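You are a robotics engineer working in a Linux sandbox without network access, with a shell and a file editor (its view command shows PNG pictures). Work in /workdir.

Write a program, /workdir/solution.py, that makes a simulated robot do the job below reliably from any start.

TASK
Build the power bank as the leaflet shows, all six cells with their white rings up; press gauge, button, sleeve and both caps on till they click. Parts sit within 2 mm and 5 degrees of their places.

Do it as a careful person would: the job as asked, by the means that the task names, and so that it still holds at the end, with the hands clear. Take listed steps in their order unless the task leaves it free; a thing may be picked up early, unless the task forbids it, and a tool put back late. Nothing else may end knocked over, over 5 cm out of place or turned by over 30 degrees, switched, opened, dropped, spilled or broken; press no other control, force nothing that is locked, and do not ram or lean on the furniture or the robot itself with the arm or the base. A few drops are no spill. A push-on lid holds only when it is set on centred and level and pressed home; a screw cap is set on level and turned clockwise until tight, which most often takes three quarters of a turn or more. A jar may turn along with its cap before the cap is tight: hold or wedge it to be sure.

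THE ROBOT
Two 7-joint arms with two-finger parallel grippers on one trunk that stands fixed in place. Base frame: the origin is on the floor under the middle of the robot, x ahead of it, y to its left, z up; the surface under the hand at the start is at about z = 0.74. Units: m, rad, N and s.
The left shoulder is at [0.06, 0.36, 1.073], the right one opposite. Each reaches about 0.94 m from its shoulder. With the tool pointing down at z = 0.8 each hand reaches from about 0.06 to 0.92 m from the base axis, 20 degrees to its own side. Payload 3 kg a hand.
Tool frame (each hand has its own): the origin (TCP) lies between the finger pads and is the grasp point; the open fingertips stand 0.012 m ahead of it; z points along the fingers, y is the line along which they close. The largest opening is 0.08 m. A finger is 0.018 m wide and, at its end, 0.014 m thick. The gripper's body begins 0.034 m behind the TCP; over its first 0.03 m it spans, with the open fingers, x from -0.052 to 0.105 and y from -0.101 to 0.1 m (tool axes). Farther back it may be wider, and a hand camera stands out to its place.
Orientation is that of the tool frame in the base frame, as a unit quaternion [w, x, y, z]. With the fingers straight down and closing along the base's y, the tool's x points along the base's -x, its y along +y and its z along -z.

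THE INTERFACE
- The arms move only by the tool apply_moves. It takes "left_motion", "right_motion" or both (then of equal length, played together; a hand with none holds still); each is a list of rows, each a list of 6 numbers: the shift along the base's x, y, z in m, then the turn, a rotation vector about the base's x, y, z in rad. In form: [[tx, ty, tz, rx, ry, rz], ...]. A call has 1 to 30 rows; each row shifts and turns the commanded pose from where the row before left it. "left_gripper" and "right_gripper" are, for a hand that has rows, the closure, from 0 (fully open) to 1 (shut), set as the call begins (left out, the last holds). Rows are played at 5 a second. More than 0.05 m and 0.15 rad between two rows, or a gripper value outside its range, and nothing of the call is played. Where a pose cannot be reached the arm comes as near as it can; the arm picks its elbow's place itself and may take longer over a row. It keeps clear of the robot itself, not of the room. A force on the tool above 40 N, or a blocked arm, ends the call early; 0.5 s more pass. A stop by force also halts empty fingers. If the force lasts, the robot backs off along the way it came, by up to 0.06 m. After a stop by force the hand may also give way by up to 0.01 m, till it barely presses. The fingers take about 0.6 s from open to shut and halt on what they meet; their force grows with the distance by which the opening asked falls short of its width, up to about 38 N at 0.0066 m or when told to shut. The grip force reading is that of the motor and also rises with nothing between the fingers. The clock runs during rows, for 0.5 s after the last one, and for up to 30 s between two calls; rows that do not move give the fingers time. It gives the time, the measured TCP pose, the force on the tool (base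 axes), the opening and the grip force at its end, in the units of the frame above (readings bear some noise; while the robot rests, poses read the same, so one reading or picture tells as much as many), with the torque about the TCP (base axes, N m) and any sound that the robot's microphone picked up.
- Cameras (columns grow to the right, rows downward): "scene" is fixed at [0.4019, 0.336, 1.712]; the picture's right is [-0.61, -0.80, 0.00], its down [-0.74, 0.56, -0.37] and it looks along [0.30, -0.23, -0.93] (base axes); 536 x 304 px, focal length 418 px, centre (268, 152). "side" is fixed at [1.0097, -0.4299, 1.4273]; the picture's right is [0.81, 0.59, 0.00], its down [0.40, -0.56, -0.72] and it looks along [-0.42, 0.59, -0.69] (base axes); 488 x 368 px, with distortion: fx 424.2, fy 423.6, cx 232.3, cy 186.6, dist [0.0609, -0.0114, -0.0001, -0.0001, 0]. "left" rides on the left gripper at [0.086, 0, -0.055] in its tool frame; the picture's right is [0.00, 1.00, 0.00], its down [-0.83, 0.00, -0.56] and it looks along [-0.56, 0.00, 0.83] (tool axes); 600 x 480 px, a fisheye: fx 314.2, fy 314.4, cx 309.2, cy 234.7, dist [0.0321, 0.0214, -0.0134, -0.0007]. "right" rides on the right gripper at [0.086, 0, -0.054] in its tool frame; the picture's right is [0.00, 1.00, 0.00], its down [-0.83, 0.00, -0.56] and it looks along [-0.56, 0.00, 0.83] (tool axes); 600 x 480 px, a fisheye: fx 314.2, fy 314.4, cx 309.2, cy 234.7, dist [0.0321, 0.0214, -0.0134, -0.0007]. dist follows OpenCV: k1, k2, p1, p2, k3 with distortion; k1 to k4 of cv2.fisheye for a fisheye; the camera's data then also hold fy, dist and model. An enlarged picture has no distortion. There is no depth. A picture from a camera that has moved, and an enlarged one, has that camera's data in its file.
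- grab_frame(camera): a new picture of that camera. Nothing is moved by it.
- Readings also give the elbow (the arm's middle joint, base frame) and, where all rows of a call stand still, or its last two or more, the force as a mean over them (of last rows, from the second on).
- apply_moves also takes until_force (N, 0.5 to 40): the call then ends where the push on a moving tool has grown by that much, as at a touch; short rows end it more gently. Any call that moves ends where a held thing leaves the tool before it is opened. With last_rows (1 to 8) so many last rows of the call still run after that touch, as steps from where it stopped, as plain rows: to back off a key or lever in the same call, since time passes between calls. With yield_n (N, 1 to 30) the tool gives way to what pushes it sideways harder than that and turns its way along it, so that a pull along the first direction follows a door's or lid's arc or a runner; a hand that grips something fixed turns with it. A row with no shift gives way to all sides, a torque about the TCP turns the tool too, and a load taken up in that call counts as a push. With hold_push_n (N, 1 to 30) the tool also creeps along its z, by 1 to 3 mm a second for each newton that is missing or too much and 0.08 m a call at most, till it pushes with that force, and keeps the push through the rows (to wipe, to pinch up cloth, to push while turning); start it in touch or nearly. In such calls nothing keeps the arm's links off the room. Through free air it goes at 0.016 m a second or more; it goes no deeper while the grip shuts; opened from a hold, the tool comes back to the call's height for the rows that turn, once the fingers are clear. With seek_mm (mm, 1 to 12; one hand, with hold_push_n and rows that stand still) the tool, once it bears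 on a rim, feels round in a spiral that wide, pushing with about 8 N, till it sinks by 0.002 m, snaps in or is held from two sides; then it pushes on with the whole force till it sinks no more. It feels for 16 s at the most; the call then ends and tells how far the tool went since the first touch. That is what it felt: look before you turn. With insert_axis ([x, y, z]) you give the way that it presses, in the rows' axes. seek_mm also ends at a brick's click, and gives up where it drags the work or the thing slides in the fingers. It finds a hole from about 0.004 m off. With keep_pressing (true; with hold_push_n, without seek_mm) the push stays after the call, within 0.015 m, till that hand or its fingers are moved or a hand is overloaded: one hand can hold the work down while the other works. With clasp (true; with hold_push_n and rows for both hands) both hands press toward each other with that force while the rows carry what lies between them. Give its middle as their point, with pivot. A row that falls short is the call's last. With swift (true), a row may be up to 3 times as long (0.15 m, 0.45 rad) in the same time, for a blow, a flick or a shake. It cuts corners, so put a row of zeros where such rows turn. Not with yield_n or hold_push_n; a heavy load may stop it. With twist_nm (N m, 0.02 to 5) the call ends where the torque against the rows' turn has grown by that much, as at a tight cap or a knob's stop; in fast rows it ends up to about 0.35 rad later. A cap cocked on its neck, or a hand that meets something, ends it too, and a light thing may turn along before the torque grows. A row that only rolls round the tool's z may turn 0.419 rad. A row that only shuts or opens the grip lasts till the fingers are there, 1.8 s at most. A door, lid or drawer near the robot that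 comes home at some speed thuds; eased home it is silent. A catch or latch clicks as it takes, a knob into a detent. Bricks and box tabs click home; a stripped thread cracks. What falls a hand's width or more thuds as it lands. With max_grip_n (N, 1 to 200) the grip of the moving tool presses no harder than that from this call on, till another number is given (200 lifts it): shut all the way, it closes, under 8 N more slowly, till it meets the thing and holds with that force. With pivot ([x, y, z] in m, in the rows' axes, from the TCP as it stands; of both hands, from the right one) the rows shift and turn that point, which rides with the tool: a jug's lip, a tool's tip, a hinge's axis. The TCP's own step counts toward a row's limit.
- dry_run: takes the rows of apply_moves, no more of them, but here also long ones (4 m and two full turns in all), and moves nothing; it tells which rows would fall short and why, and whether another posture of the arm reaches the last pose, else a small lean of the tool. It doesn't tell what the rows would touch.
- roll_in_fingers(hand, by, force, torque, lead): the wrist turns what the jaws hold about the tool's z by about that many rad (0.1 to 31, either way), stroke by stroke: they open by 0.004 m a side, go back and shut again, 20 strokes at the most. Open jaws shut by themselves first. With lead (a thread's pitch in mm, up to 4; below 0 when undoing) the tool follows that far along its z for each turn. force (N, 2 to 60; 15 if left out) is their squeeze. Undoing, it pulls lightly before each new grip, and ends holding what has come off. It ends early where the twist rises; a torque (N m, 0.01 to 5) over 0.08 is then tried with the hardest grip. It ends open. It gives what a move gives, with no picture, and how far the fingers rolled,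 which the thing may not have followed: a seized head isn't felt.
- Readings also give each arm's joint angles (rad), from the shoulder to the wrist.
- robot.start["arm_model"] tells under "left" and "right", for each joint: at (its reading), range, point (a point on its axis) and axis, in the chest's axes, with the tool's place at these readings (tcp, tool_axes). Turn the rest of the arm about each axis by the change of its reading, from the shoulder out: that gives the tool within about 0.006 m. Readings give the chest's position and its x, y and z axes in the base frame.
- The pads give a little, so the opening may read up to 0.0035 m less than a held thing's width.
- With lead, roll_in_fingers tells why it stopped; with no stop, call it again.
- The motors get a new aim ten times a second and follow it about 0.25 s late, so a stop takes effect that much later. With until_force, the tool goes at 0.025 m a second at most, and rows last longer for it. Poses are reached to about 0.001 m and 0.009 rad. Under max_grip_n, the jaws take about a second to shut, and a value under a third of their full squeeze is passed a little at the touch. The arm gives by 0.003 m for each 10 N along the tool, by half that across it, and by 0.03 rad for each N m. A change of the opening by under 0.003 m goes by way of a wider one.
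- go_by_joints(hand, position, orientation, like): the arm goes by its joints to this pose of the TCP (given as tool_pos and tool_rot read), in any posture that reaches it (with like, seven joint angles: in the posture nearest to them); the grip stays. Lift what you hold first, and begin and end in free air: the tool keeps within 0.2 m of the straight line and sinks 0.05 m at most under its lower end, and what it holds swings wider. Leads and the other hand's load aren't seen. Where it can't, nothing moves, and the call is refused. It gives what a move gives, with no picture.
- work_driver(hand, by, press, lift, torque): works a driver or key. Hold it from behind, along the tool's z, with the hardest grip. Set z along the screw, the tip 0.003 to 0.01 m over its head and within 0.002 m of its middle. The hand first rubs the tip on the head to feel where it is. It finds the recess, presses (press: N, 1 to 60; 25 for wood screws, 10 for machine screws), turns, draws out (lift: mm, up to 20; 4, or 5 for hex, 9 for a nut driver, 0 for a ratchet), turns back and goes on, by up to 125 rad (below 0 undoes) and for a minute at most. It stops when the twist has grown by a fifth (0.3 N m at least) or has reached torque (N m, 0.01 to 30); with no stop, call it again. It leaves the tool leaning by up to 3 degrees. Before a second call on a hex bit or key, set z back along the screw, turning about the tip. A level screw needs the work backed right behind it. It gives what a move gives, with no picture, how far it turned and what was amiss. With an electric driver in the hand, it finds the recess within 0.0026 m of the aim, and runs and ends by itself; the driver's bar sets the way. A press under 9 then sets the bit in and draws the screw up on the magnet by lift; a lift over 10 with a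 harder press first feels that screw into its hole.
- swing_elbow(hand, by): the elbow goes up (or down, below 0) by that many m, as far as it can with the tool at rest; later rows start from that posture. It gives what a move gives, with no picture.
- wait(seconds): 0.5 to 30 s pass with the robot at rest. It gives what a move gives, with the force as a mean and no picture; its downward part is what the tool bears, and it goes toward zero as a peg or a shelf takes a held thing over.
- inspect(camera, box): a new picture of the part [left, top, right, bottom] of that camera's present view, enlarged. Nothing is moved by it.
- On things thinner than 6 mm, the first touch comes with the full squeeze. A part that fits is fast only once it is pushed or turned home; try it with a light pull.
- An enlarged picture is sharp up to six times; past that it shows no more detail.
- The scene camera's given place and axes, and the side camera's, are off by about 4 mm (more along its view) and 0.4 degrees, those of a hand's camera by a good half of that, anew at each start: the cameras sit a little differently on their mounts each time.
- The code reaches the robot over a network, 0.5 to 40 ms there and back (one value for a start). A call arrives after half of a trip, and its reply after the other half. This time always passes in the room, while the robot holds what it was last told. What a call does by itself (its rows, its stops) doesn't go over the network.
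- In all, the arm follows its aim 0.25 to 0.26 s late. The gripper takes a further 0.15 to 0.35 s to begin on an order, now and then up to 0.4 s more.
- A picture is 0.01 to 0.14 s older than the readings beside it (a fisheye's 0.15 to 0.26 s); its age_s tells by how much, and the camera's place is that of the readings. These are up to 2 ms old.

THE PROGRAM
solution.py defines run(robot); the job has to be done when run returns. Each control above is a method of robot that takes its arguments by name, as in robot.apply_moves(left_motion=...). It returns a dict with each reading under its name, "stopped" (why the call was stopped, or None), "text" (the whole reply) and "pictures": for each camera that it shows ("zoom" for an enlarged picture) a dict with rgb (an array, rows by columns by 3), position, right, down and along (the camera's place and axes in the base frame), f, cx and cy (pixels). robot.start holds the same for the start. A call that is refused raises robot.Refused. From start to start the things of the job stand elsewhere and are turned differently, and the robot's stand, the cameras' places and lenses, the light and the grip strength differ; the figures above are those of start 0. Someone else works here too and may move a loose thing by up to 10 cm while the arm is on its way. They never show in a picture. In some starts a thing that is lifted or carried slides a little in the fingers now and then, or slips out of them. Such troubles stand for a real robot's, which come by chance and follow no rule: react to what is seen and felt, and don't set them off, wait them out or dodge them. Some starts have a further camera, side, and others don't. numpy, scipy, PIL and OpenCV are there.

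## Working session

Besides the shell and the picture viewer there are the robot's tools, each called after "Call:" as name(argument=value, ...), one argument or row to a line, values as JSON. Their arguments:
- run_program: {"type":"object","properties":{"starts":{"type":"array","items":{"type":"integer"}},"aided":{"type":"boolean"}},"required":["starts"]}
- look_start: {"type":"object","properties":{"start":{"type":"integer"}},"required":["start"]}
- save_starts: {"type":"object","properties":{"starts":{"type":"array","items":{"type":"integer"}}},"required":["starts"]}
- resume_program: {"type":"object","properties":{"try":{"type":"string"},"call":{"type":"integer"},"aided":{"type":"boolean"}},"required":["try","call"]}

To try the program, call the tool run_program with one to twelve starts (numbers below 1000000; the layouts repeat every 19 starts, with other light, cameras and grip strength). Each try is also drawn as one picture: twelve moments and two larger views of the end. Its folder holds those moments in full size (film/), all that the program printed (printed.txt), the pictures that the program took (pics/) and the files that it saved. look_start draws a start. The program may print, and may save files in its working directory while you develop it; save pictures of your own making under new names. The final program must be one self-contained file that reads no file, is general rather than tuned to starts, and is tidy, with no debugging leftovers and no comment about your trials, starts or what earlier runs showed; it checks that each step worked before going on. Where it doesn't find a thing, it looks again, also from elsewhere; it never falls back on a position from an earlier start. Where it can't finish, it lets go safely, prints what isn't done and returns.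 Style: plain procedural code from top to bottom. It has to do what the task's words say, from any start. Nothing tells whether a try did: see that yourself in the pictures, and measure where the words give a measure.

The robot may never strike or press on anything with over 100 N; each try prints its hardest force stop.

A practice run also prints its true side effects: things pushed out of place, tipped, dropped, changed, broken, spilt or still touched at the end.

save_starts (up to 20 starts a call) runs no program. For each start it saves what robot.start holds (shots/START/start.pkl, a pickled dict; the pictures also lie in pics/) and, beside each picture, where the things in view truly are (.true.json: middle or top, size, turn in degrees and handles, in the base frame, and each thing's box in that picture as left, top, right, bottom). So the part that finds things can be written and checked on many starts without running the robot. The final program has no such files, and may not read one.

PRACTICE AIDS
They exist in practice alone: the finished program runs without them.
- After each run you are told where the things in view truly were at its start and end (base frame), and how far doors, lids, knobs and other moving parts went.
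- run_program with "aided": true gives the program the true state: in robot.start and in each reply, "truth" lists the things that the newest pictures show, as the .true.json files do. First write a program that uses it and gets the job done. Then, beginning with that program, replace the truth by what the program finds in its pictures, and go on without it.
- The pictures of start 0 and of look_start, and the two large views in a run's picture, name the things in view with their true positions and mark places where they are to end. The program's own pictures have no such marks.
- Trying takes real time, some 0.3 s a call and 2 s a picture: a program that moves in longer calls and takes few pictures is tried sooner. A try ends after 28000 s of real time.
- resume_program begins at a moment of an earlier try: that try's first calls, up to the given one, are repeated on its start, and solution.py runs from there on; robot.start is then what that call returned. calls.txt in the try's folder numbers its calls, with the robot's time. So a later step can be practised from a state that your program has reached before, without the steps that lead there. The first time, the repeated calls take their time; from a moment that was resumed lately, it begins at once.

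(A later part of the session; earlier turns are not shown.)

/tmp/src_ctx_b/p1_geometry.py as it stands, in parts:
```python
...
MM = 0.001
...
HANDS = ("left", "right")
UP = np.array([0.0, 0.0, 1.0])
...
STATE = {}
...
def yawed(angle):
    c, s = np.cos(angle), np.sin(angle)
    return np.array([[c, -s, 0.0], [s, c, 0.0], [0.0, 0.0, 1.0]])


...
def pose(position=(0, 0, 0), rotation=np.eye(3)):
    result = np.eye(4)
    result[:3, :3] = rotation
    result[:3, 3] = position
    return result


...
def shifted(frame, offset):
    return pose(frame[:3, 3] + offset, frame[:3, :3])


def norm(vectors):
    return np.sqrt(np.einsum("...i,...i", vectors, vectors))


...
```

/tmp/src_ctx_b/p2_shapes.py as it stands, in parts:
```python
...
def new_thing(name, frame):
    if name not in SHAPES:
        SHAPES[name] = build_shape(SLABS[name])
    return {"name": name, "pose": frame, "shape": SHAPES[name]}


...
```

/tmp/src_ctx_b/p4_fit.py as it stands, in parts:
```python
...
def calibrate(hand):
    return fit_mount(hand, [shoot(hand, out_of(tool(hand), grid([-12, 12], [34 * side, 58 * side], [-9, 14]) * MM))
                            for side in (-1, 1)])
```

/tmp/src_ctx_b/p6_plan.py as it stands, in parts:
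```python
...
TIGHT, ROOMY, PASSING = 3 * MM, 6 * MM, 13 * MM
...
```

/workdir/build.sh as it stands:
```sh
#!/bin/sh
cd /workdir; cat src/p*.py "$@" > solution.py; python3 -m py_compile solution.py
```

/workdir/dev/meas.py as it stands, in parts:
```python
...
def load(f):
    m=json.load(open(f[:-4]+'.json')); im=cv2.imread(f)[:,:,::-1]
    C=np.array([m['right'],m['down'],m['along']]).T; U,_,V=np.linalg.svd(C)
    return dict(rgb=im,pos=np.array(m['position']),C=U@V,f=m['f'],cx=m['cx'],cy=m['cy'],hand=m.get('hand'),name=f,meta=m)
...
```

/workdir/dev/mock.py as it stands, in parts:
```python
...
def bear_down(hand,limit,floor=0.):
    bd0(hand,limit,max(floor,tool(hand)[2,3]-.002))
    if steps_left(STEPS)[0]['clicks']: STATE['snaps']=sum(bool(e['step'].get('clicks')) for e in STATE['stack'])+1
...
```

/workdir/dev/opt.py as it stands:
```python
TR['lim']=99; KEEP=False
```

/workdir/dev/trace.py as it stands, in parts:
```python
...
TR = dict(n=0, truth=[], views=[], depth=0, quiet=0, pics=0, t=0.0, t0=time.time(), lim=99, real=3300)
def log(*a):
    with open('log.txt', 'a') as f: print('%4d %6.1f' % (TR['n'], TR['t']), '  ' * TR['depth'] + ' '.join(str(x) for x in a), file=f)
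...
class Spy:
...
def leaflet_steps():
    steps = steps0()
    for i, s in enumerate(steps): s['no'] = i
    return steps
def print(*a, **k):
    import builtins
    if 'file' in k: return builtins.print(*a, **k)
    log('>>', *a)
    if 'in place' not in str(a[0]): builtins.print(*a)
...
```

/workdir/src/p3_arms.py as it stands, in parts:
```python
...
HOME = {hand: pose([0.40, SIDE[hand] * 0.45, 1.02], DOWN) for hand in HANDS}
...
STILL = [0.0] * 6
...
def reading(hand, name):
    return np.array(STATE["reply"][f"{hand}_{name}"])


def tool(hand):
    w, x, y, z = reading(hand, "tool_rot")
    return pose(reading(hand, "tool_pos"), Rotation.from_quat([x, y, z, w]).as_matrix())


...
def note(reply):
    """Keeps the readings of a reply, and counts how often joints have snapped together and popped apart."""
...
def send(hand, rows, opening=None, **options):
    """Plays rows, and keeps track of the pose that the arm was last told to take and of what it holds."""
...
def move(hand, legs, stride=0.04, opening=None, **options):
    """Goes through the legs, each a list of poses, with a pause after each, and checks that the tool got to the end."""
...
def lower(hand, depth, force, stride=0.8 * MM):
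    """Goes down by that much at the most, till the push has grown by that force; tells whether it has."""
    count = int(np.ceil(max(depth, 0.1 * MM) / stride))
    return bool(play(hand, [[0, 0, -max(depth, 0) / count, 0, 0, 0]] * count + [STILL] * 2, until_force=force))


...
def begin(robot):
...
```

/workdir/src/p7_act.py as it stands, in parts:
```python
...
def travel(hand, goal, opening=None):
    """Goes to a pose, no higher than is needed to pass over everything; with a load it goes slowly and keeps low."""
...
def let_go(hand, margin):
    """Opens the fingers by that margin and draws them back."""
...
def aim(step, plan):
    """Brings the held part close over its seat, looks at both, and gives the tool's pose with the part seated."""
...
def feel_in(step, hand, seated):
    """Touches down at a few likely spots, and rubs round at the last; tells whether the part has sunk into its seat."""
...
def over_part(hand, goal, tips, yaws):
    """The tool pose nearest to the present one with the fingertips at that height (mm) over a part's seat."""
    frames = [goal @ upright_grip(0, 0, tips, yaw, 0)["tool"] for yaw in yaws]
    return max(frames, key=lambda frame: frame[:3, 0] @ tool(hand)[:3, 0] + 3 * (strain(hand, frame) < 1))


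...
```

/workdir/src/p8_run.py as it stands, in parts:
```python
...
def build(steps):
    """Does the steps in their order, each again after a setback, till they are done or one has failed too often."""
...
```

```bash
cd /workdir && cat > dev/x7.py <<'E'
import glob
def xlog(*a):
    with open('x.txt','a') as f: print('%4d'%TR['n'],*a,file=f)
def truth():
    r = note(STATE['robot'].inspect(camera=STATE['hand'], box=[200, 200, 400, 400])); T={t['name']:t for t in r['truth']}
    z=lambda k: round(T[k]['foot_top_z'][0]*1e3) if k in T else -1
    return z('case sleeve')-round(member('foot')['pose'][2,3]*1e3), z('top cap')-round(member('foot')['pose'][2,3]*1e3), round(T['top cap']['foot_top_z'][1]*1e3)-z('top cap') if 'top cap' in T else -1
def heard():
    return ''.join('*'+l[7:].upper()+'*' for l in STATE['reply']['text'].split('\n') if 'heard' in l)
def state(hand,z0):
    return '%.1f/%.0f'%(tool(hand)[2,3]*1e3-z0*1e3,reading(hand,'contact_force')[2])+heard()
def press(hand,v):
    cap=member('top cap'); goal=member('sleeve')['pose']@pose([0,0,76*MM]); goal[2,3]=member('foot')['pose'][2,3]+80*MM
    fr=over_part(hand,goal@pose([0,27*MM*(v=='D'),0]),8,(90,270)); z0=fr[2,3]; out=[]; s0=STATE['snaps']
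    travel(hand,shifted(fr,0.012*UP)); send(hand,[STILL]*5,opening=0)
    if v in 'AD':
        move(hand,[[shifted(fr,0.004*UP)]],3*MM); lower(hand,0.005,1.5,0.3*MM); out.append(state(hand,z0))
        for _ in range(24):
            if reading(hand,'contact_force')[2]>15 or STATE['snaps']>s0: break
            last=state(hand,z0); send(hand,[[0,0,-1.0*MM,0,0,0],STILL])
            if heard(): out+= [last,state(hand,z0)]
        out.append(state(hand,z0))
    else:
        n={'E':4,'F':2,'G':1}[v]; d=(tool(hand)[2,3]-z0+4.5*MM)/n
        send(hand,[[0,0,-d,0,0,0]]*n+[STILL]); out.append(state(hand,z0))
    send(hand,[[0,0,6*MM,0,0,0]]*3+[STILL]); out.append('up'+heard())
    xlog('PRESS',v,' '.join(out),truth())
def squeeze(hand,yaws,tips,push=False):
    sl=member('sleeve'); fr=over_part(hand,sl['pose'],tips,yaws); z0=fr[2,3]; out=[]; w=0.066 if yaws[0]==90 else 0.08; s0=STATE['snaps']
    travel(hand,shifted(fr,(0.096-tips*MM)*UP),w); move(hand,[[fr]],8*MM,until_force=5)
    send(hand,[STILL]*7,opening=0); out.append('grip'+heard())
    if push and STATE['snaps']==s0: bear_down(hand,9); out.append('push'+heard())
    send(hand,[STILL]*5,opening=w); out.append('open'+heard())
    send(hand,[[0,0,(0.1-tips*MM)/3,0,0,0]]*3+[STILL]); out.append(heard()); t=truth(); xlog('  squeeze',yaws[0],tips,' '.join(out),t,'latched',STATE['snaps']-STATE['pops']); return t
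def run(robot):
    global member, insert
    os.makedirs('v', exist_ok=True); robot = Spy(robot)
    T={t['name']:t for t in robot.start['truth']}; best=[]
    for d in glob.glob('/workdir/runs/028_start*')+glob.glob('/workdir/runs/024_start*'):
        f=sorted(glob.glob(d+'/state*.pkl'), key=lambda f:int(f.split('state')[-1][:-4]))[0]
        S,no=pickle.load(open(f,'rb')); th={t['name']:t for t in S['things']}
        best.append((sum(norm(th[a]['pose'][:2,3]-T[b]['centre'][:2]) for a,b in (('foot','case foot'),('sleeve','case sleeve')) if b in T),int(d.split('start')[-1]),S))
    _,s,S=min(best,key=lambda b:b[0]); begin(robot); aim0=STATE['aim']; mount=S['mount']; STATE.update(things=S['things'],white=S['white'],unsure=False,surveys=1)
    for t in STATE['things']: t['shape']=new_thing(t['name'],None)['shape']
    for h in HANDS: move(h,[[HOME[h]]],opening=0.08); calibrate(h)
    steps=leaflet_steps(); i=s; steps[15]['rest']=3.2*MM; steps[15]['clicks']=False; steps[15]['push']=6
    build([steps[0]])
    build([steps[0],steps[14]])
    sl=member('sleeve')
    fake=dict(member('foot'),name='blue',pose=sl['pose']@pose(rotation=yawed(np.pi*(i%2))),step={})
    member0=member
    member=lambda n: fake if n=='blue' else member0(n)
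    def insert(step,plan):
        hand=plan['hand']; seated=aim(step,plan); feel_in(step,hand,seated); z0=seated[2,3]; a=state(hand,z0)
        n=(7,2)[i%2]; d=(tool(hand)[2,3]-z0+4*MM)/n
        send(hand,[[0,0,-d,0,0,0]]*n+[STILL]); b=state(hand,z0); s0=STATE['snaps']
        let_go(hand,ROOMY)
        plan['thing'].update(step=step,pose=member('sleeve')['pose']@plan['seat']); STATE['stack'].append(plan['thing'])
        xlog('HELD',n,a,b,'letgo snaps',STATE['snaps']-s0,truth(),'latched',STATE['snaps']-STATE['pops'])
    build([steps[0],steps[14],steps[15]]); h=STATE['hand']; k=i; t=truth()
    try:
        for cycle in range(30):
            if TR['n']>330: break
            n=STATE['snaps']-STATE['pops']
            if t[0]>4 or n<=0: t=squeeze(h,(90,270),55,True)
            elif n>=2: t=squeeze(h,((90,270),(0,180))[cycle%2],66)
            else: press(h,'AEDFAG'[k%6]); k+=1; t=truth()
    except Exception: xlog(traceback.format_exc())
    log('END real %.0f' % (time.time() - TR['t0']))
E
./build.sh dev/hooks.py dev/trace.py dev/opt.py dev/x7.py
```

```text
(no output)
```

Call:
run_program(
  starts=[40,41,43,47,48,50,53,55,56,59],
  aided=true,
)

```text
start 40: the program ran to its end; ended at 497 s after 301 calls; force stops 0; side effects: none; picture: runs/029_start40/film.png
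truly, at the start (base frame, m): case foot middle [0.779, 0.15, 0.745], turned -85.0 degrees; green contact board middle [0.785, 0.255, 0.755], turned -90.0 degrees; grey cell spacer middle [0.785, 0.332, 0.751], turned -90.0 degrees; red cell spacer middle [0.771, 0.42, 0.753], turned -137.0 degrees; round cell middle [0.693, 0.125, 0.772], turned -117.0 degrees; round cell middle [0.616, 0.478, 0.772], turned 15.0 degrees; round cell middle [0.87, 0.287, 0.77], turned -89.0 degrees; round cell middle [0.583, 0.226, 0.777], turned -101.0 degrees; round cell middle [0.795, 0.492, 0.772], turned 33.0 degrees; round cell middle [0.655, 0.334, 0.777], turned -95.0 degrees; yellow contact board middle [0.635, 0.045, 0.755], turned -90.0 degrees; blue power board middle [0.717, 0.229, 0.751], turned -1.0 degrees; charge gauge middle [0.838, -0.106, 0.75], turned 170.0 degrees; orange button middle [0.566, -0.016, 0.745], turned 91.0 degrees; case sleeve middle [0.734, -0.015, 0.785], turned -32.0 degrees; top cap middle [0.704, -0.201, 0.744], turned -78.0 degrees
truly, at the end (base frame, m): case foot middle [0.631, -0.095, 0.75], turned -15.0 degrees; green contact board middle [0.785, 0.255, 0.755], turned -90.0 degrees; grey cell spacer middle [0.785, 0.332, 0.751], turned -90.0 degrees; red cell spacer middle [0.771, 0.42, 0.753], turned -137.0 degrees; round cell middle [0.693, 0.125, 0.772], turned -117.0 degrees; round cell middle [0.616, 0.478, 0.772], turned 15.0 degrees; round cell middle [0.87, 0.287, 0.77], turned -89.0 degrees; round cell middle [0.583, 0.226, 0.777], turned -101.0 degrees; round cell middle [0.795, 0.492, 0.772], turned 33.0 degrees; round cell middle [0.655, 0.334, 0.777], turned -95.0 degrees; yellow contact board middle [0.635, 0.045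, 0.755], turned -90.0 degrees; blue power board middle [0.717, 0.229, 0.751], turned -1.0 degrees; charge gauge middle [0.838, -0.106, 0.75], turned 171.0 degrees; orange button middle [0.566, -0.016, 0.745], turned 91.0 degrees; case sleeve middle [0.631, -0.095, 0.789], turned -15.0 degrees; top cap middle [0.631, -0.095, 0.829], turned -15.0 degrees

start 41: the program ran to its end; ended at 297 s after 232 calls; force stops 0; side effects: pb lid is still touched; picture: runs/029_start41/film.png
truly, at the start (base frame, m): case foot middle [0.797, 0.149, 0.745], turned -100.0 degrees; green contact board middle [0.785, 0.255, 0.755], turned -90.0 degrees; grey cell spacer middle [0.762, 0.465, 0.749], turned -174.0 degrees; red cell spacer middle [0.585, 0.481, 0.751], turned -146.0 degrees; round cell middle [0.684, 0.154, 0.772], turned -135.0 degrees; round cell middle [0.557, 0.239, 0.772], turned 45.0 degrees; round cell middle [0.883, 0.452, 0.772], turned -125.0 degrees; round cell middle [0.606, 0.198, 0.772], turned -43.0 degrees; round cell middle [0.553, 0.34, 0.772], turned -92.0 degrees; round cell middle [0.707, 0.495, 0.772], turned -25.0 degrees; yellow contact board middle [0.635, 0.045, 0.755], turned -90.0 degrees; blue power board middle [0.788, -0.124, 0.76], turned 125.0 degrees; charge gauge middle [0.724, -0.155, 0.748], turned 47.0 degrees; orange button middle [0.55, -0.044, 0.745], turned 123.0 degrees; case sleeve middle [0.612, 0.128, 0.78], turned 176.0 degrees; top cap middle [0.62, -0.111, 0.749], turned 125.0 degrees
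truly, at the end (base frame, m): case foot middle [0.735, -0.046, 0.75], turned -60.0 degrees; green contact board middle [0.785, 0.255, 0.755], turned -90.0 degrees; grey cell spacer middle [0.762, 0.465, 0.749], turned -174.0 degrees; red cell spacer middle [0.585, 0.481, 0.751], turned -146.0 degrees; round cell middle [0.684, 0.154, 0.772], turned -135.0 degrees; round cell middle [0.557, 0.239, 0.772], turned 45.0 degrees; round cell middle [0.883, 0.452, 0.772], turned -125.0 degrees; round cell middle [0.606, 0.198, 0.772], turned -43.0 degrees; round cell middle [0.553, 0.34, 0.772], turned -92.0 degrees; round cell middle [0.707, 0.495, 0.772], turned -25.0 degrees; yellow contact board middle [0.635, 0.045, 0.755], turned -90.0 degrees; blue power board middle [0.79, -0.124, 0.76], turned 126.0 degrees; charge gauge middle [0.724, -0.155, 0.748], turned 46.0 degrees; orange button middle [0.55, -0.044, 0.745], turned 123.0 degrees; case sleeve middle [0.735, -0.046, 0.79], turned 120.0 degrees; top cap middle [0.735, -0.045, 0.83], turned -60.0 degrees

start 43: the program ran to its end; ended at 422 s after 266 calls; force stops 0; side effects: pb lid is still touched; picture: runs/029_start43/film.png
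truly, at the start (base frame, m): case foot middle [0.684, 0.165, 0.745], turned -75.0 degrees; green contact board middle [0.785, 0.255, 0.755], turned -90.0 degrees; grey cell spacer middle [0.754, 0.349, 0.751], turned 39.0 degrees; red cell spacer middle [0.845, 0.41, 0.752], turned 0.0 degrees; round cell middle [0.808, 0.116, 0.772], turned 37.0 degrees; round cell middle [0.64, 0.265, 0.777], turned 51.0 degrees; round cell middle [0.606, 0.164, 0.772], turned -166.0 degrees; round cell middle [0.72, 0.25, 0.777], turned -23.0 degrees; round cell middle [0.794, 0.175, 0.772], turned -61.0 degrees; round cell middle [0.73, 0.473, 0.772], turned -17.0 degrees; yellow contact board middle [0.636, 0.045, 0.755], turned -90.0 degrees; blue power board middle [0.582, 0.068, 0.756], turned -130.0 degrees; charge gauge middle [0.692, 0.105, 0.745], turned 166.0 degrees; orange button middle [0.596, -0.2, 0.745], turned 11.0 degrees; case sleeve middle [0.787, -0.176, 0.783], turned 86.0 degrees; top cap middle [0.765, -0.035, 0.749], turned -123.0 degrees
truly, at the end (base frame, m): case foot middle [0.621, 0.164, 0.745], turned 150.0 degrees; green contact board middle [0.785, 0.255, 0.755], turned -90.0 degrees; grey cell spacer middle [0.754, 0.349, 0.751], turned 39.0 degrees; red cell spacer middle [0.845, 0.41, 0.752], turned 0.0 degrees; round cell middle [0.808, 0.116, 0.772], turned 37.0 degrees; round cell middle [0.64, 0.265, 0.777], turned 51.0 degrees; round cell middle [0.621, -0.092, 0.777], turned -172.0 degrees; round cell middle [0.72, 0.25, 0.777], turned -23.0 degrees; round cell middle [0.794, 0.175, 0.772], turned -61.0 degrees; round cell middle [0.73, 0.473, 0.772], turned -17.0 degrees; yellow contact board middle [0.636, 0.045, 0.755],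 turned -90.0 degrees; blue power board middle [0.582, 0.068, 0.756], turned -130.0 degrees; charge gauge middle [0.692, 0.105, 0.745], turned 166.0 degrees; orange button middle [0.596, -0.2, 0.745], turned 11.0 degrees; case sleeve middle [0.621, 0.164, 0.785], turned 150.0 degrees; top cap middle [0.621, 0.164, 0.825], turned 149.0 degrees

start 47: the program ran to its end; ended at 534 s after 312 calls; force stops 0; side effects: none; picture: runs/029_start47/film.png
truly, at the start (base frame, m): case foot middle [0.78, 0.176, 0.745], turned -103.0 degrees; green contact board middle [0.79, 0.27, 0.755], turned -92.0 degrees; grey cell spacer middle [0.773, 0.327, 0.751], turned 86.0 degrees; red cell spacer middle [0.853, 0.431, 0.753], turned -152.0 degrees; round cell middle [0.673, 0.182, 0.772], turned 94.0 degrees; round cell middle [0.552, 0.349, 0.772], turned -22.0 degrees; round cell middle [0.779, 0.424, 0.777], turned 79.0 degrees; round cell middle [0.675, 0.134, 0.772], turned -129.0 degrees; round cell middle [0.713, 0.5, 0.772], turned 6.0 degrees; round cell middle [0.601, 0.186, 0.772], turned 75.0 degrees; yellow contact board middle [0.635, 0.045, 0.755], turned -90.0 degrees; blue power board middle [0.577, -0.163, 0.749], turned 50.0 degrees; charge gauge middle [0.884, -0.116, 0.745], turned 49.0 degrees; orange button middle [0.699, 0.001, 0.75], turned -45.0 degrees; case sleeve middle [0.734, -0.089, 0.785], turned -134.0 degrees; top cap middle [0.754, 0.069, 0.749], turned -2.0 degrees
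truly, at the end (base frame, m): case foot middle [0.783, 0.167, 0.745], turned 46.0 degrees; green contact board middle [0.79, 0.27, 0.755], turned -92.0 degrees; grey cell spacer middle [0.773, 0.327, 0.751], turned 86.0 degrees; red cell spacer middle [0.853, 0.431, 0.753], turned -152.0 degrees; round cell middle [0.673, 0.182, 0.772], turned 94.0 degrees; round cell middle [0.552, 0.349, 0.772], turned -22.0 degrees; round cell middle [0.779, 0.424, 0.777], turned 79.0 degrees; round cell middle [0.675, 0.134, 0.772], turned -129.0 degrees; round cell middle [0.713, 0.5, 0.772], turned 6.0 degrees; round cell middle [0.601, 0.186, 0.772], turned 75.0 degrees; yellow contact board middle [0.635, 0.045, 0.755], turned -90.0 degrees; blue power board middle [0.577, -0.163, 0.749], turned 50.0 degrees; charge gauge middle [0.884, -0.116, 0.745], turned 49.0 degrees; orange button middle [0.699, 0.001, 0.75], turned -45.0 degrees; case sleeve middle [0.783, 0.167, 0.784], turned -134.0 degrees; top cap middle [0.783, 0.167, 0.824], turned -134.0 degrees

start 48: the program ran to its end; ended at 489 s after 283 calls; force stops 0; side effects: none; picture: runs/029_start48/film.png
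truly, at the start (base frame, m): case foot middle [0.782, 0.205, 0.745], turned -18.0 degrees; green contact board middle [0.785, 0.305, 0.755], turned -90.0 degrees; grey cell spacer middle [0.823, 0.386, 0.751], turned -2.0 degrees; red cell spacer middle [0.688, 0.551, 0.748], turned -113.0 degrees; round cell middle [0.944, 0.486, 0.772], turned 178.0 degrees; round cell middle [0.622, 0.505, 0.772], turned -130.0 degrees; round cell middle [0.571, 0.52, 0.772], turned 135.0 degrees; round cell middle [0.627, 0.188, 0.772], turned 128.0 degrees; round cell middle [0.583, 0.428, 0.777], turned -19.0 degrees; round cell middle [0.642, 0.289, 0.777], turned 163.0 degrees; yellow contact board middle [0.635, 0.095, 0.755], turned -90.0 degrees; blue power board middle [0.604, -0.131, 0.749], turned -50.0 degrees; charge gauge middle [0.691, 0.198, 0.745], turned 81.0 degrees; orange button middle [0.648, -0.119, 0.745], turned 113.0 degrees; case sleeve middle [0.804, 0.062, 0.785], turned 50.0 degrees; top cap middle [0.73, -0.128, 0.746], turned 9.0 degrees
truly, at the end (base frame, m): case foot middle [0.693, -0.041, 0.75], turned -120.0 degrees; green contact board middle [0.785, 0.305, 0.755], turned -90.0 degrees; grey cell spacer middle [0.823, 0.386, 0.751], turned -2.0 degrees; red cell spacer middle [0.688, 0.551, 0.748], turned -113.0 degrees; round cell middle [0.944, 0.486, 0.772], turned 178.0 degrees; round cell middle [0.622, 0.505, 0.772], turned -130.0 degrees; round cell middle [0.571, 0.52, 0.772], turned 135.0 degrees; round cell middle [0.627, 0.188, 0.772], turned 128.0 degrees; round cell middle [0.583, 0.428, 0.777], turned -19.0 degrees; round cell middle [0.642, 0.289, 0.777], turned 163.0 degrees; yellow contact board middle [0.635,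 0.095, 0.755], turned -90.0 degrees; blue power board middle [0.604, -0.131, 0.749], turned -50.0 degrees; charge gauge middle [0.691, 0.198, 0.745], turned 81.0 degrees; orange button middle [0.648, -0.119, 0.745], turned 113.0 degrees; case sleeve middle [0.693, -0.041, 0.789], turned 60.0 degrees; top cap middle [0.693, -0.041, 0.829], turned 60.0 degrees

start 50: the program ran to its end; ended at 420 s after 328 calls; force stops 0; side effects: pb lid is still touched; picture: runs/029_start50/film.png
truly, at the start (base frame, m): case foot middle [0.778, 0.15, 0.745], turned -103.0 degrees; green contact board middle [0.785, 0.255, 0.755], turned -90.0 degrees; grey cell spacer middle [0.8, 0.504, 0.746], turned 82.0 degrees; red cell spacer middle [0.577, 0.466, 0.751], turned -35.0 degrees; round cell middle [0.647, 0.231, 0.777], turned 57.0 degrees; round cell middle [0.862, 0.45, 0.772], turned 7.0 degrees; round cell middle [0.851, 0.343, 0.772], turned 0.0 degrees; round cell middle [0.718, 0.241, 0.777], turned -139.0 degrees; round cell middle [0.554, 0.319, 0.772], turned 55.0 degrees; round cell middle [0.767, 0.311, 0.777], turned -149.0 degrees; yellow contact board middle [0.635, 0.045, 0.755], turned -90.0 degrees; blue power board middle [0.702, -0.04, 0.751], turned 139.0 degrees; charge gauge middle [0.784, -0.091, 0.75], turned -132.0 degrees; orange button middle [0.568, 0.037, 0.745], turned 38.0 degrees; case sleeve middle [0.609, 0.136, 0.78], turned -128.0 degrees; top cap middle [0.659, -0.207, 0.744], turned -51.0 degrees
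truly, at the end (base frame, m): case foot middle [0.634, -0.085, 0.75], turned 180.0 degrees; green contact board middle [0.785, 0.255, 0.755], turned -90.0 degrees; grey cell spacer middle [0.8, 0.504, 0.746], turned 82.0 degrees; red cell spacer middle [0.577, 0.466, 0.751], turned -35.0 degrees; round cell middle [0.647, 0.231, 0.777], turned 57.0 degrees; round cell middle [0.862, 0.45, 0.772], turned 7.0 degrees; round cell middle [0.851, 0.343, 0.772], turned 0.0 degrees; round cell middle [0.718, 0.241, 0.777], turned -139.0 degrees; round cell middle [0.554, 0.319, 0.772], turned 55.0 degrees; round cell middle [0.767, 0.311, 0.777], turned -149.0 degrees; yellow contact board middle [0.636, 0.045, 0.755], turned -90.0 degrees; blue power board middle [0.703, -0.04, 0.751], turned 139.0 degrees; charge gauge middle [0.785, -0.091, 0.75], turned -132.0 degrees; orange button middle [0.568, 0.037, 0.745], turned 38.0 degrees; case sleeve middle [0.634, -0.085, 0.789], turned 180.0 degrees; top cap middle [0.634, -0.085, 0.829], turned 0.0 degrees
Trouble with the sleeve: the sleeve has moved.

start 53: the program ran to its end; ended at 818 s after 466 calls; force stops 0; side effects: none; picture: runs/029_start53/film.png
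truly, at the start (base frame, m): case foot middle [0.634, 0.142, 0.745], turned 11.0 degrees; green contact board middle [0.785, 0.255, 0.755], turned -90.0 degrees; grey cell spacer middle [0.734, 0.502, 0.746], turned -153.0 degrees; red cell spacer middle [0.834, 0.436, 0.753], turned 76.0 degrees; round cell middle [0.709, 0.184, 0.749], turned -148.0 degrees; round cell middle [0.57, 0.345, 0.772], turned 151.0 degrees; round cell middle [0.712, 0.391, 0.777], turned 92.0 degrees; round cell middle [0.902, 0.441, 0.772], turned 125.0 degrees; round cell middle [0.586, 0.225, 0.777], turned -96.0 degrees; round cell middle [0.78, 0.17, 0.772], turned -26.0 degrees; yellow contact board middle [0.635, 0.045, 0.755], turned -90.0 degrees; blue power board middle [0.672, 0.125, 0.754], turned -90.0 degrees; charge gauge middle [0.766, -0.178, 0.745], turned -141.0 degrees; orange button middle [0.689, -0.1, 0.75], turned 10.0 degrees; case sleeve middle [0.799, 0.075, 0.785], turned 179.0 degrees; top cap middle [0.677, -0.203, 0.744], turned -98.0 degrees
truly, at the end (base frame, m): case foot middle [0.635, 0.161, 0.745], turned 90.0 degrees; green contact board middle [0.785, 0.255, 0.755], turned -90.0 degrees; grey cell spacer middle [0.734, 0.502, 0.746], turned -153.0 degrees; red cell spacer middle [0.834, 0.436, 0.753], turned 76.0 degrees; round cell middle [0.709, 0.184, 0.749], turned -148.0 degrees; round cell middle [0.57, 0.345, 0.772], turned 151.0 degrees; round cell middle [0.712, 0.391, 0.777], turned 92.0 degrees; round cell middle [0.902, 0.441, 0.772], turned 125.0 degrees; round cell middle [0.586, 0.225, 0.777], turned -96.0 degrees; round cell middle [0.78, 0.17, 0.772], turned -26.0 degrees; yellow contact board middle [0.635, 0.045,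 0.755], turned -90.0 degrees; blue power board middle [0.622, -0.092, 0.751], turned -90.0 degrees; charge gauge middle [0.766, -0.178, 0.745], turned -141.0 degrees; orange button middle [0.689, -0.1, 0.75], turned 10.0 degrees; case sleeve middle [0.635, 0.161, 0.784], turned -90.0 degrees; top cap middle [0.639, 0.205, 0.778], turned 179.0 degrees
Trouble with the foot: the foot has moved.
Trouble with the foot: the foot is not between the fingers.
Trouble with the top cap: the top cap is not between the fingers.
Trouble with the top cap: the top cap was not found.
Trouble with the top cap: the top cap was not found.
Trouble with the top cap: the top cap was not found.
Trouble with the top cap: the top cap was not found.
Trouble with the top cap: the top cap was not found.
Trouble with the top cap: the top cap was not found.

start 55: the program ran to its end; ended at 506 s after 302 calls; force stops 0; side effects: none; picture: runs/029_start55/film.png
truly, at the start (base frame, m): case foot middle [0.731, 0.241, 0.745], turned -91.0 degrees; green contact board middle [0.797, 0.379, 0.755], turned -87.0 degrees; grey cell spacer middle [0.746, 0.549, 0.751], turned 137.0 degrees; red cell spacer middle [0.596, 0.576, 0.751], turned -87.0 degrees; round cell middle [0.666, 0.271, 0.772], turned 4.0 degrees; round cell middle [0.718, 0.338, 0.777], turned -168.0 degrees; round cell middle [0.601, 0.231, 0.772], turned -25.0 degrees; round cell middle [0.654, 0.351, 0.777], turned 108.0 degrees; round cell middle [0.673, 0.621, 0.772], turned -89.0 degrees; round cell middle [0.772, 0.304, 0.772], turned 2.0 degrees; yellow contact board middle [0.635, 0.145, 0.755], turned -90.0 degrees; blue power board middle [0.648, 0.12, 0.761], turned 147.0 degrees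; charge gauge middle [0.813, 0.292, 0.745], turned 128.0 degrees; orange button middle [0.669, 0.236, 0.745], turned 127.0 degrees; case sleeve middle [0.593, -0.102, 0.78], turned 139.0 degrees; top cap middle [0.778, -0.104, 0.744], turned -90.0 degrees
truly, at the end (base frame, m): case foot middle [0.708, 0.016, 0.75], turned -120.0 degrees; green contact board middle [0.797, 0.379, 0.755], turned -87.0 degrees; grey cell spacer middle [0.746, 0.549, 0.751], turned 137.0 degrees; red cell spacer middle [0.596, 0.576, 0.751], turned -87.0 degrees; round cell middle [0.666, 0.271, 0.772], turned 4.0 degrees; round cell middle [0.718, 0.338, 0.777], turned -168.0 degrees; round cell middle [0.601, 0.231, 0.772], turned -25.0 degrees; round cell middle [0.654, 0.351, 0.777], turned 108.0 degrees; round cell middle [0.673, 0.621, 0.772], turned -89.0 degrees; round cell middle [0.772, 0.304, 0.772], turned 2.0 degrees; yellow contact board middle [0.635, 0.145, 0.755], turned -90.0 degrees; blue power board middle [0.648, 0.12, 0.761], turned 147.0 degrees; charge gauge middle [0.813, 0.292, 0.745], turned 128.0 degrees; case sleeve middle [0.708, 0.016, 0.789], turned 60.0 degrees; top cap middle [0.708, 0.016, 0.829], turned -120.0 degrees; dust cap middle [0.681, -0.078, 0.749], turned 33.0 degrees

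start 56: the program ran to its end; ended at 558 s after 317 calls; force stops 0; side effects: none; picture: runs/029_start56/film.png
truly, at the start (base frame, m): case foot middle [0.773, 0.153, 0.745], turned -111.0 degrees; green contact board middle [0.785, 0.255, 0.755], turned -90.0 degrees; grey cell spacer middle [0.743, 0.33, 0.751], turned -24.0 degrees; red cell spacer middle [0.826, 0.44, 0.753], turned -108.0 degrees; round cell middle [0.562, 0.258, 0.772], turned 128.0 degrees; round cell middle [0.62, 0.133, 0.772], turned -61.0 degrees; round cell middle [0.716, 0.483, 0.772], turned -161.0 degrees; round cell middle [0.635, 0.222, 0.777], turned -122.0 degrees; round cell middle [0.643, 0.263, 0.777], turned -5.0 degrees; round cell middle [0.703, 0.43, 0.777], turned 36.0 degrees; yellow contact board middle [0.647, 0.039, 0.755], turned -93.0 degrees; blue power board middle [0.624, -0.093, 0.751], turned 136.0 degrees; charge gauge middle [0.555, 0.016, 0.745], turned -175.0 degrees; orange button middle [0.686, 0.138, 0.745], turned -93.0 degrees; case sleeve middle [0.75, -0.162, 0.785], turned -179.0 degrees; top cap middle [0.736, 0.002, 0.749], turned -129.0 degrees
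truly, at the end (base frame, m): case foot middle [0.777, 0.145, 0.745], turned -120.0 degrees; green contact board middle [0.785, 0.255, 0.755], turned -90.0 degrees; grey cell spacer middle [0.743, 0.33, 0.751], turned -24.0 degrees; red cell spacer middle [0.826, 0.44, 0.753], turned -108.0 degrees; round cell middle [0.562, 0.258, 0.772], turned 128.0 degrees; round cell middle [0.62, 0.133, 0.772], turned -61.0 degrees; round cell middle [0.716, 0.483, 0.772], turned -161.0 degrees; round cell middle [0.635, 0.222, 0.777], turned -122.0 degrees; round cell middle [0.643, 0.263, 0.777], turned -5.0 degrees; round cell middle [0.703, 0.43, 0.777], turned 36.0 degrees; yellow contact board middle [0.647, 0.039, 0.755], turned -93.0 degrees; blue power board middle [0.624, -0.093, 0.751], turned 136.0 degrees; charge gauge middle [0.555, 0.016, 0.745], turned -175.0 degrees; orange button middle [0.686, 0.138, 0.745], turned -93.0 degrees; case sleeve middle [0.777, 0.145, 0.784], turned 60.0 degrees; top cap middle [0.777, 0.145, 0.825], turned -120.0 degrees

start 59: the program ran to its end; ended at 352 s after 297 calls; force stops 0; side effects: pb lid is still touched; picture: runs/029_start59/film.png
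truly, at the start (base frame, m): case foot middle [0.779, 0.15, 0.745], turned -85.0 degrees; green contact board middle [0.785, 0.255, 0.755], turned -90.0 degrees; grey cell spacer middle [0.785, 0.332, 0.751], turned -90.0 degrees; red cell spacer middle [0.771, 0.42, 0.753], turned -137.0 degrees; round cell middle [0.693, 0.125, 0.772], turned -117.0 degrees; round cell middle [0.616, 0.478, 0.772], turned 15.0 degrees; round cell middle [0.87, 0.287, 0.77], turned -89.0 degrees; round cell middle [0.583, 0.226, 0.777], turned -101.0 degrees; round cell middle [0.795, 0.492, 0.772], turned 33.0 degrees; round cell middle [0.655, 0.334, 0.777], turned -95.0 degrees; yellow contact board middle [0.635, 0.045, 0.755], turned -90.0 degrees; blue power board middle [0.717, 0.229, 0.751], turned -1.0 degrees; charge gauge middle [0.838, -0.106, 0.75], turned 170.0 degrees; orange button middle [0.566, -0.016, 0.745], turned 91.0 degrees; case sleeve middle [0.734, -0.015, 0.785], turned -32.0 degrees; top cap middle [0.704, -0.201, 0.744], turned -78.0 degrees
truly, at the end (base frame, m): case foot middle [0.647, -0.09, 0.75], turned -15.0 degrees; green contact board middle [0.785, 0.255, 0.755], turned -90.0 degrees; grey cell spacer middle [0.785, 0.332, 0.751], turned -90.0 degrees; red cell spacer middle [0.771, 0.42, 0.753], turned -137.0 degrees; round cell middle [0.693, 0.125, 0.772], turned -117.0 degrees; round cell middle [0.616, 0.478, 0.772], turned 15.0 degrees; round cell middle [0.87, 0.287, 0.77], turned -89.0 degrees; round cell middle [0.583, 0.226, 0.777], turned -101.0 degrees; round cell middle [0.795, 0.492, 0.772], turned 33.0 degrees; round cell middle [0.655, 0.334, 0.777], turned -95.0 degrees; yellow contact board middle [0.636, 0.045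, 0.755], turned -90.0 degrees; blue power board middle [0.717, 0.229, 0.751], turned -1.0 degrees; charge gauge middle [0.839, -0.105, 0.75], turned 171.0 degrees; orange button middle [0.566, -0.016, 0.745], turned 91.0 degrees; case sleeve middle [0.647, -0.089, 0.789], turned -15.0 degrees; top cap middle [0.647, -0.089, 0.829], turned -15.0 degrees
```

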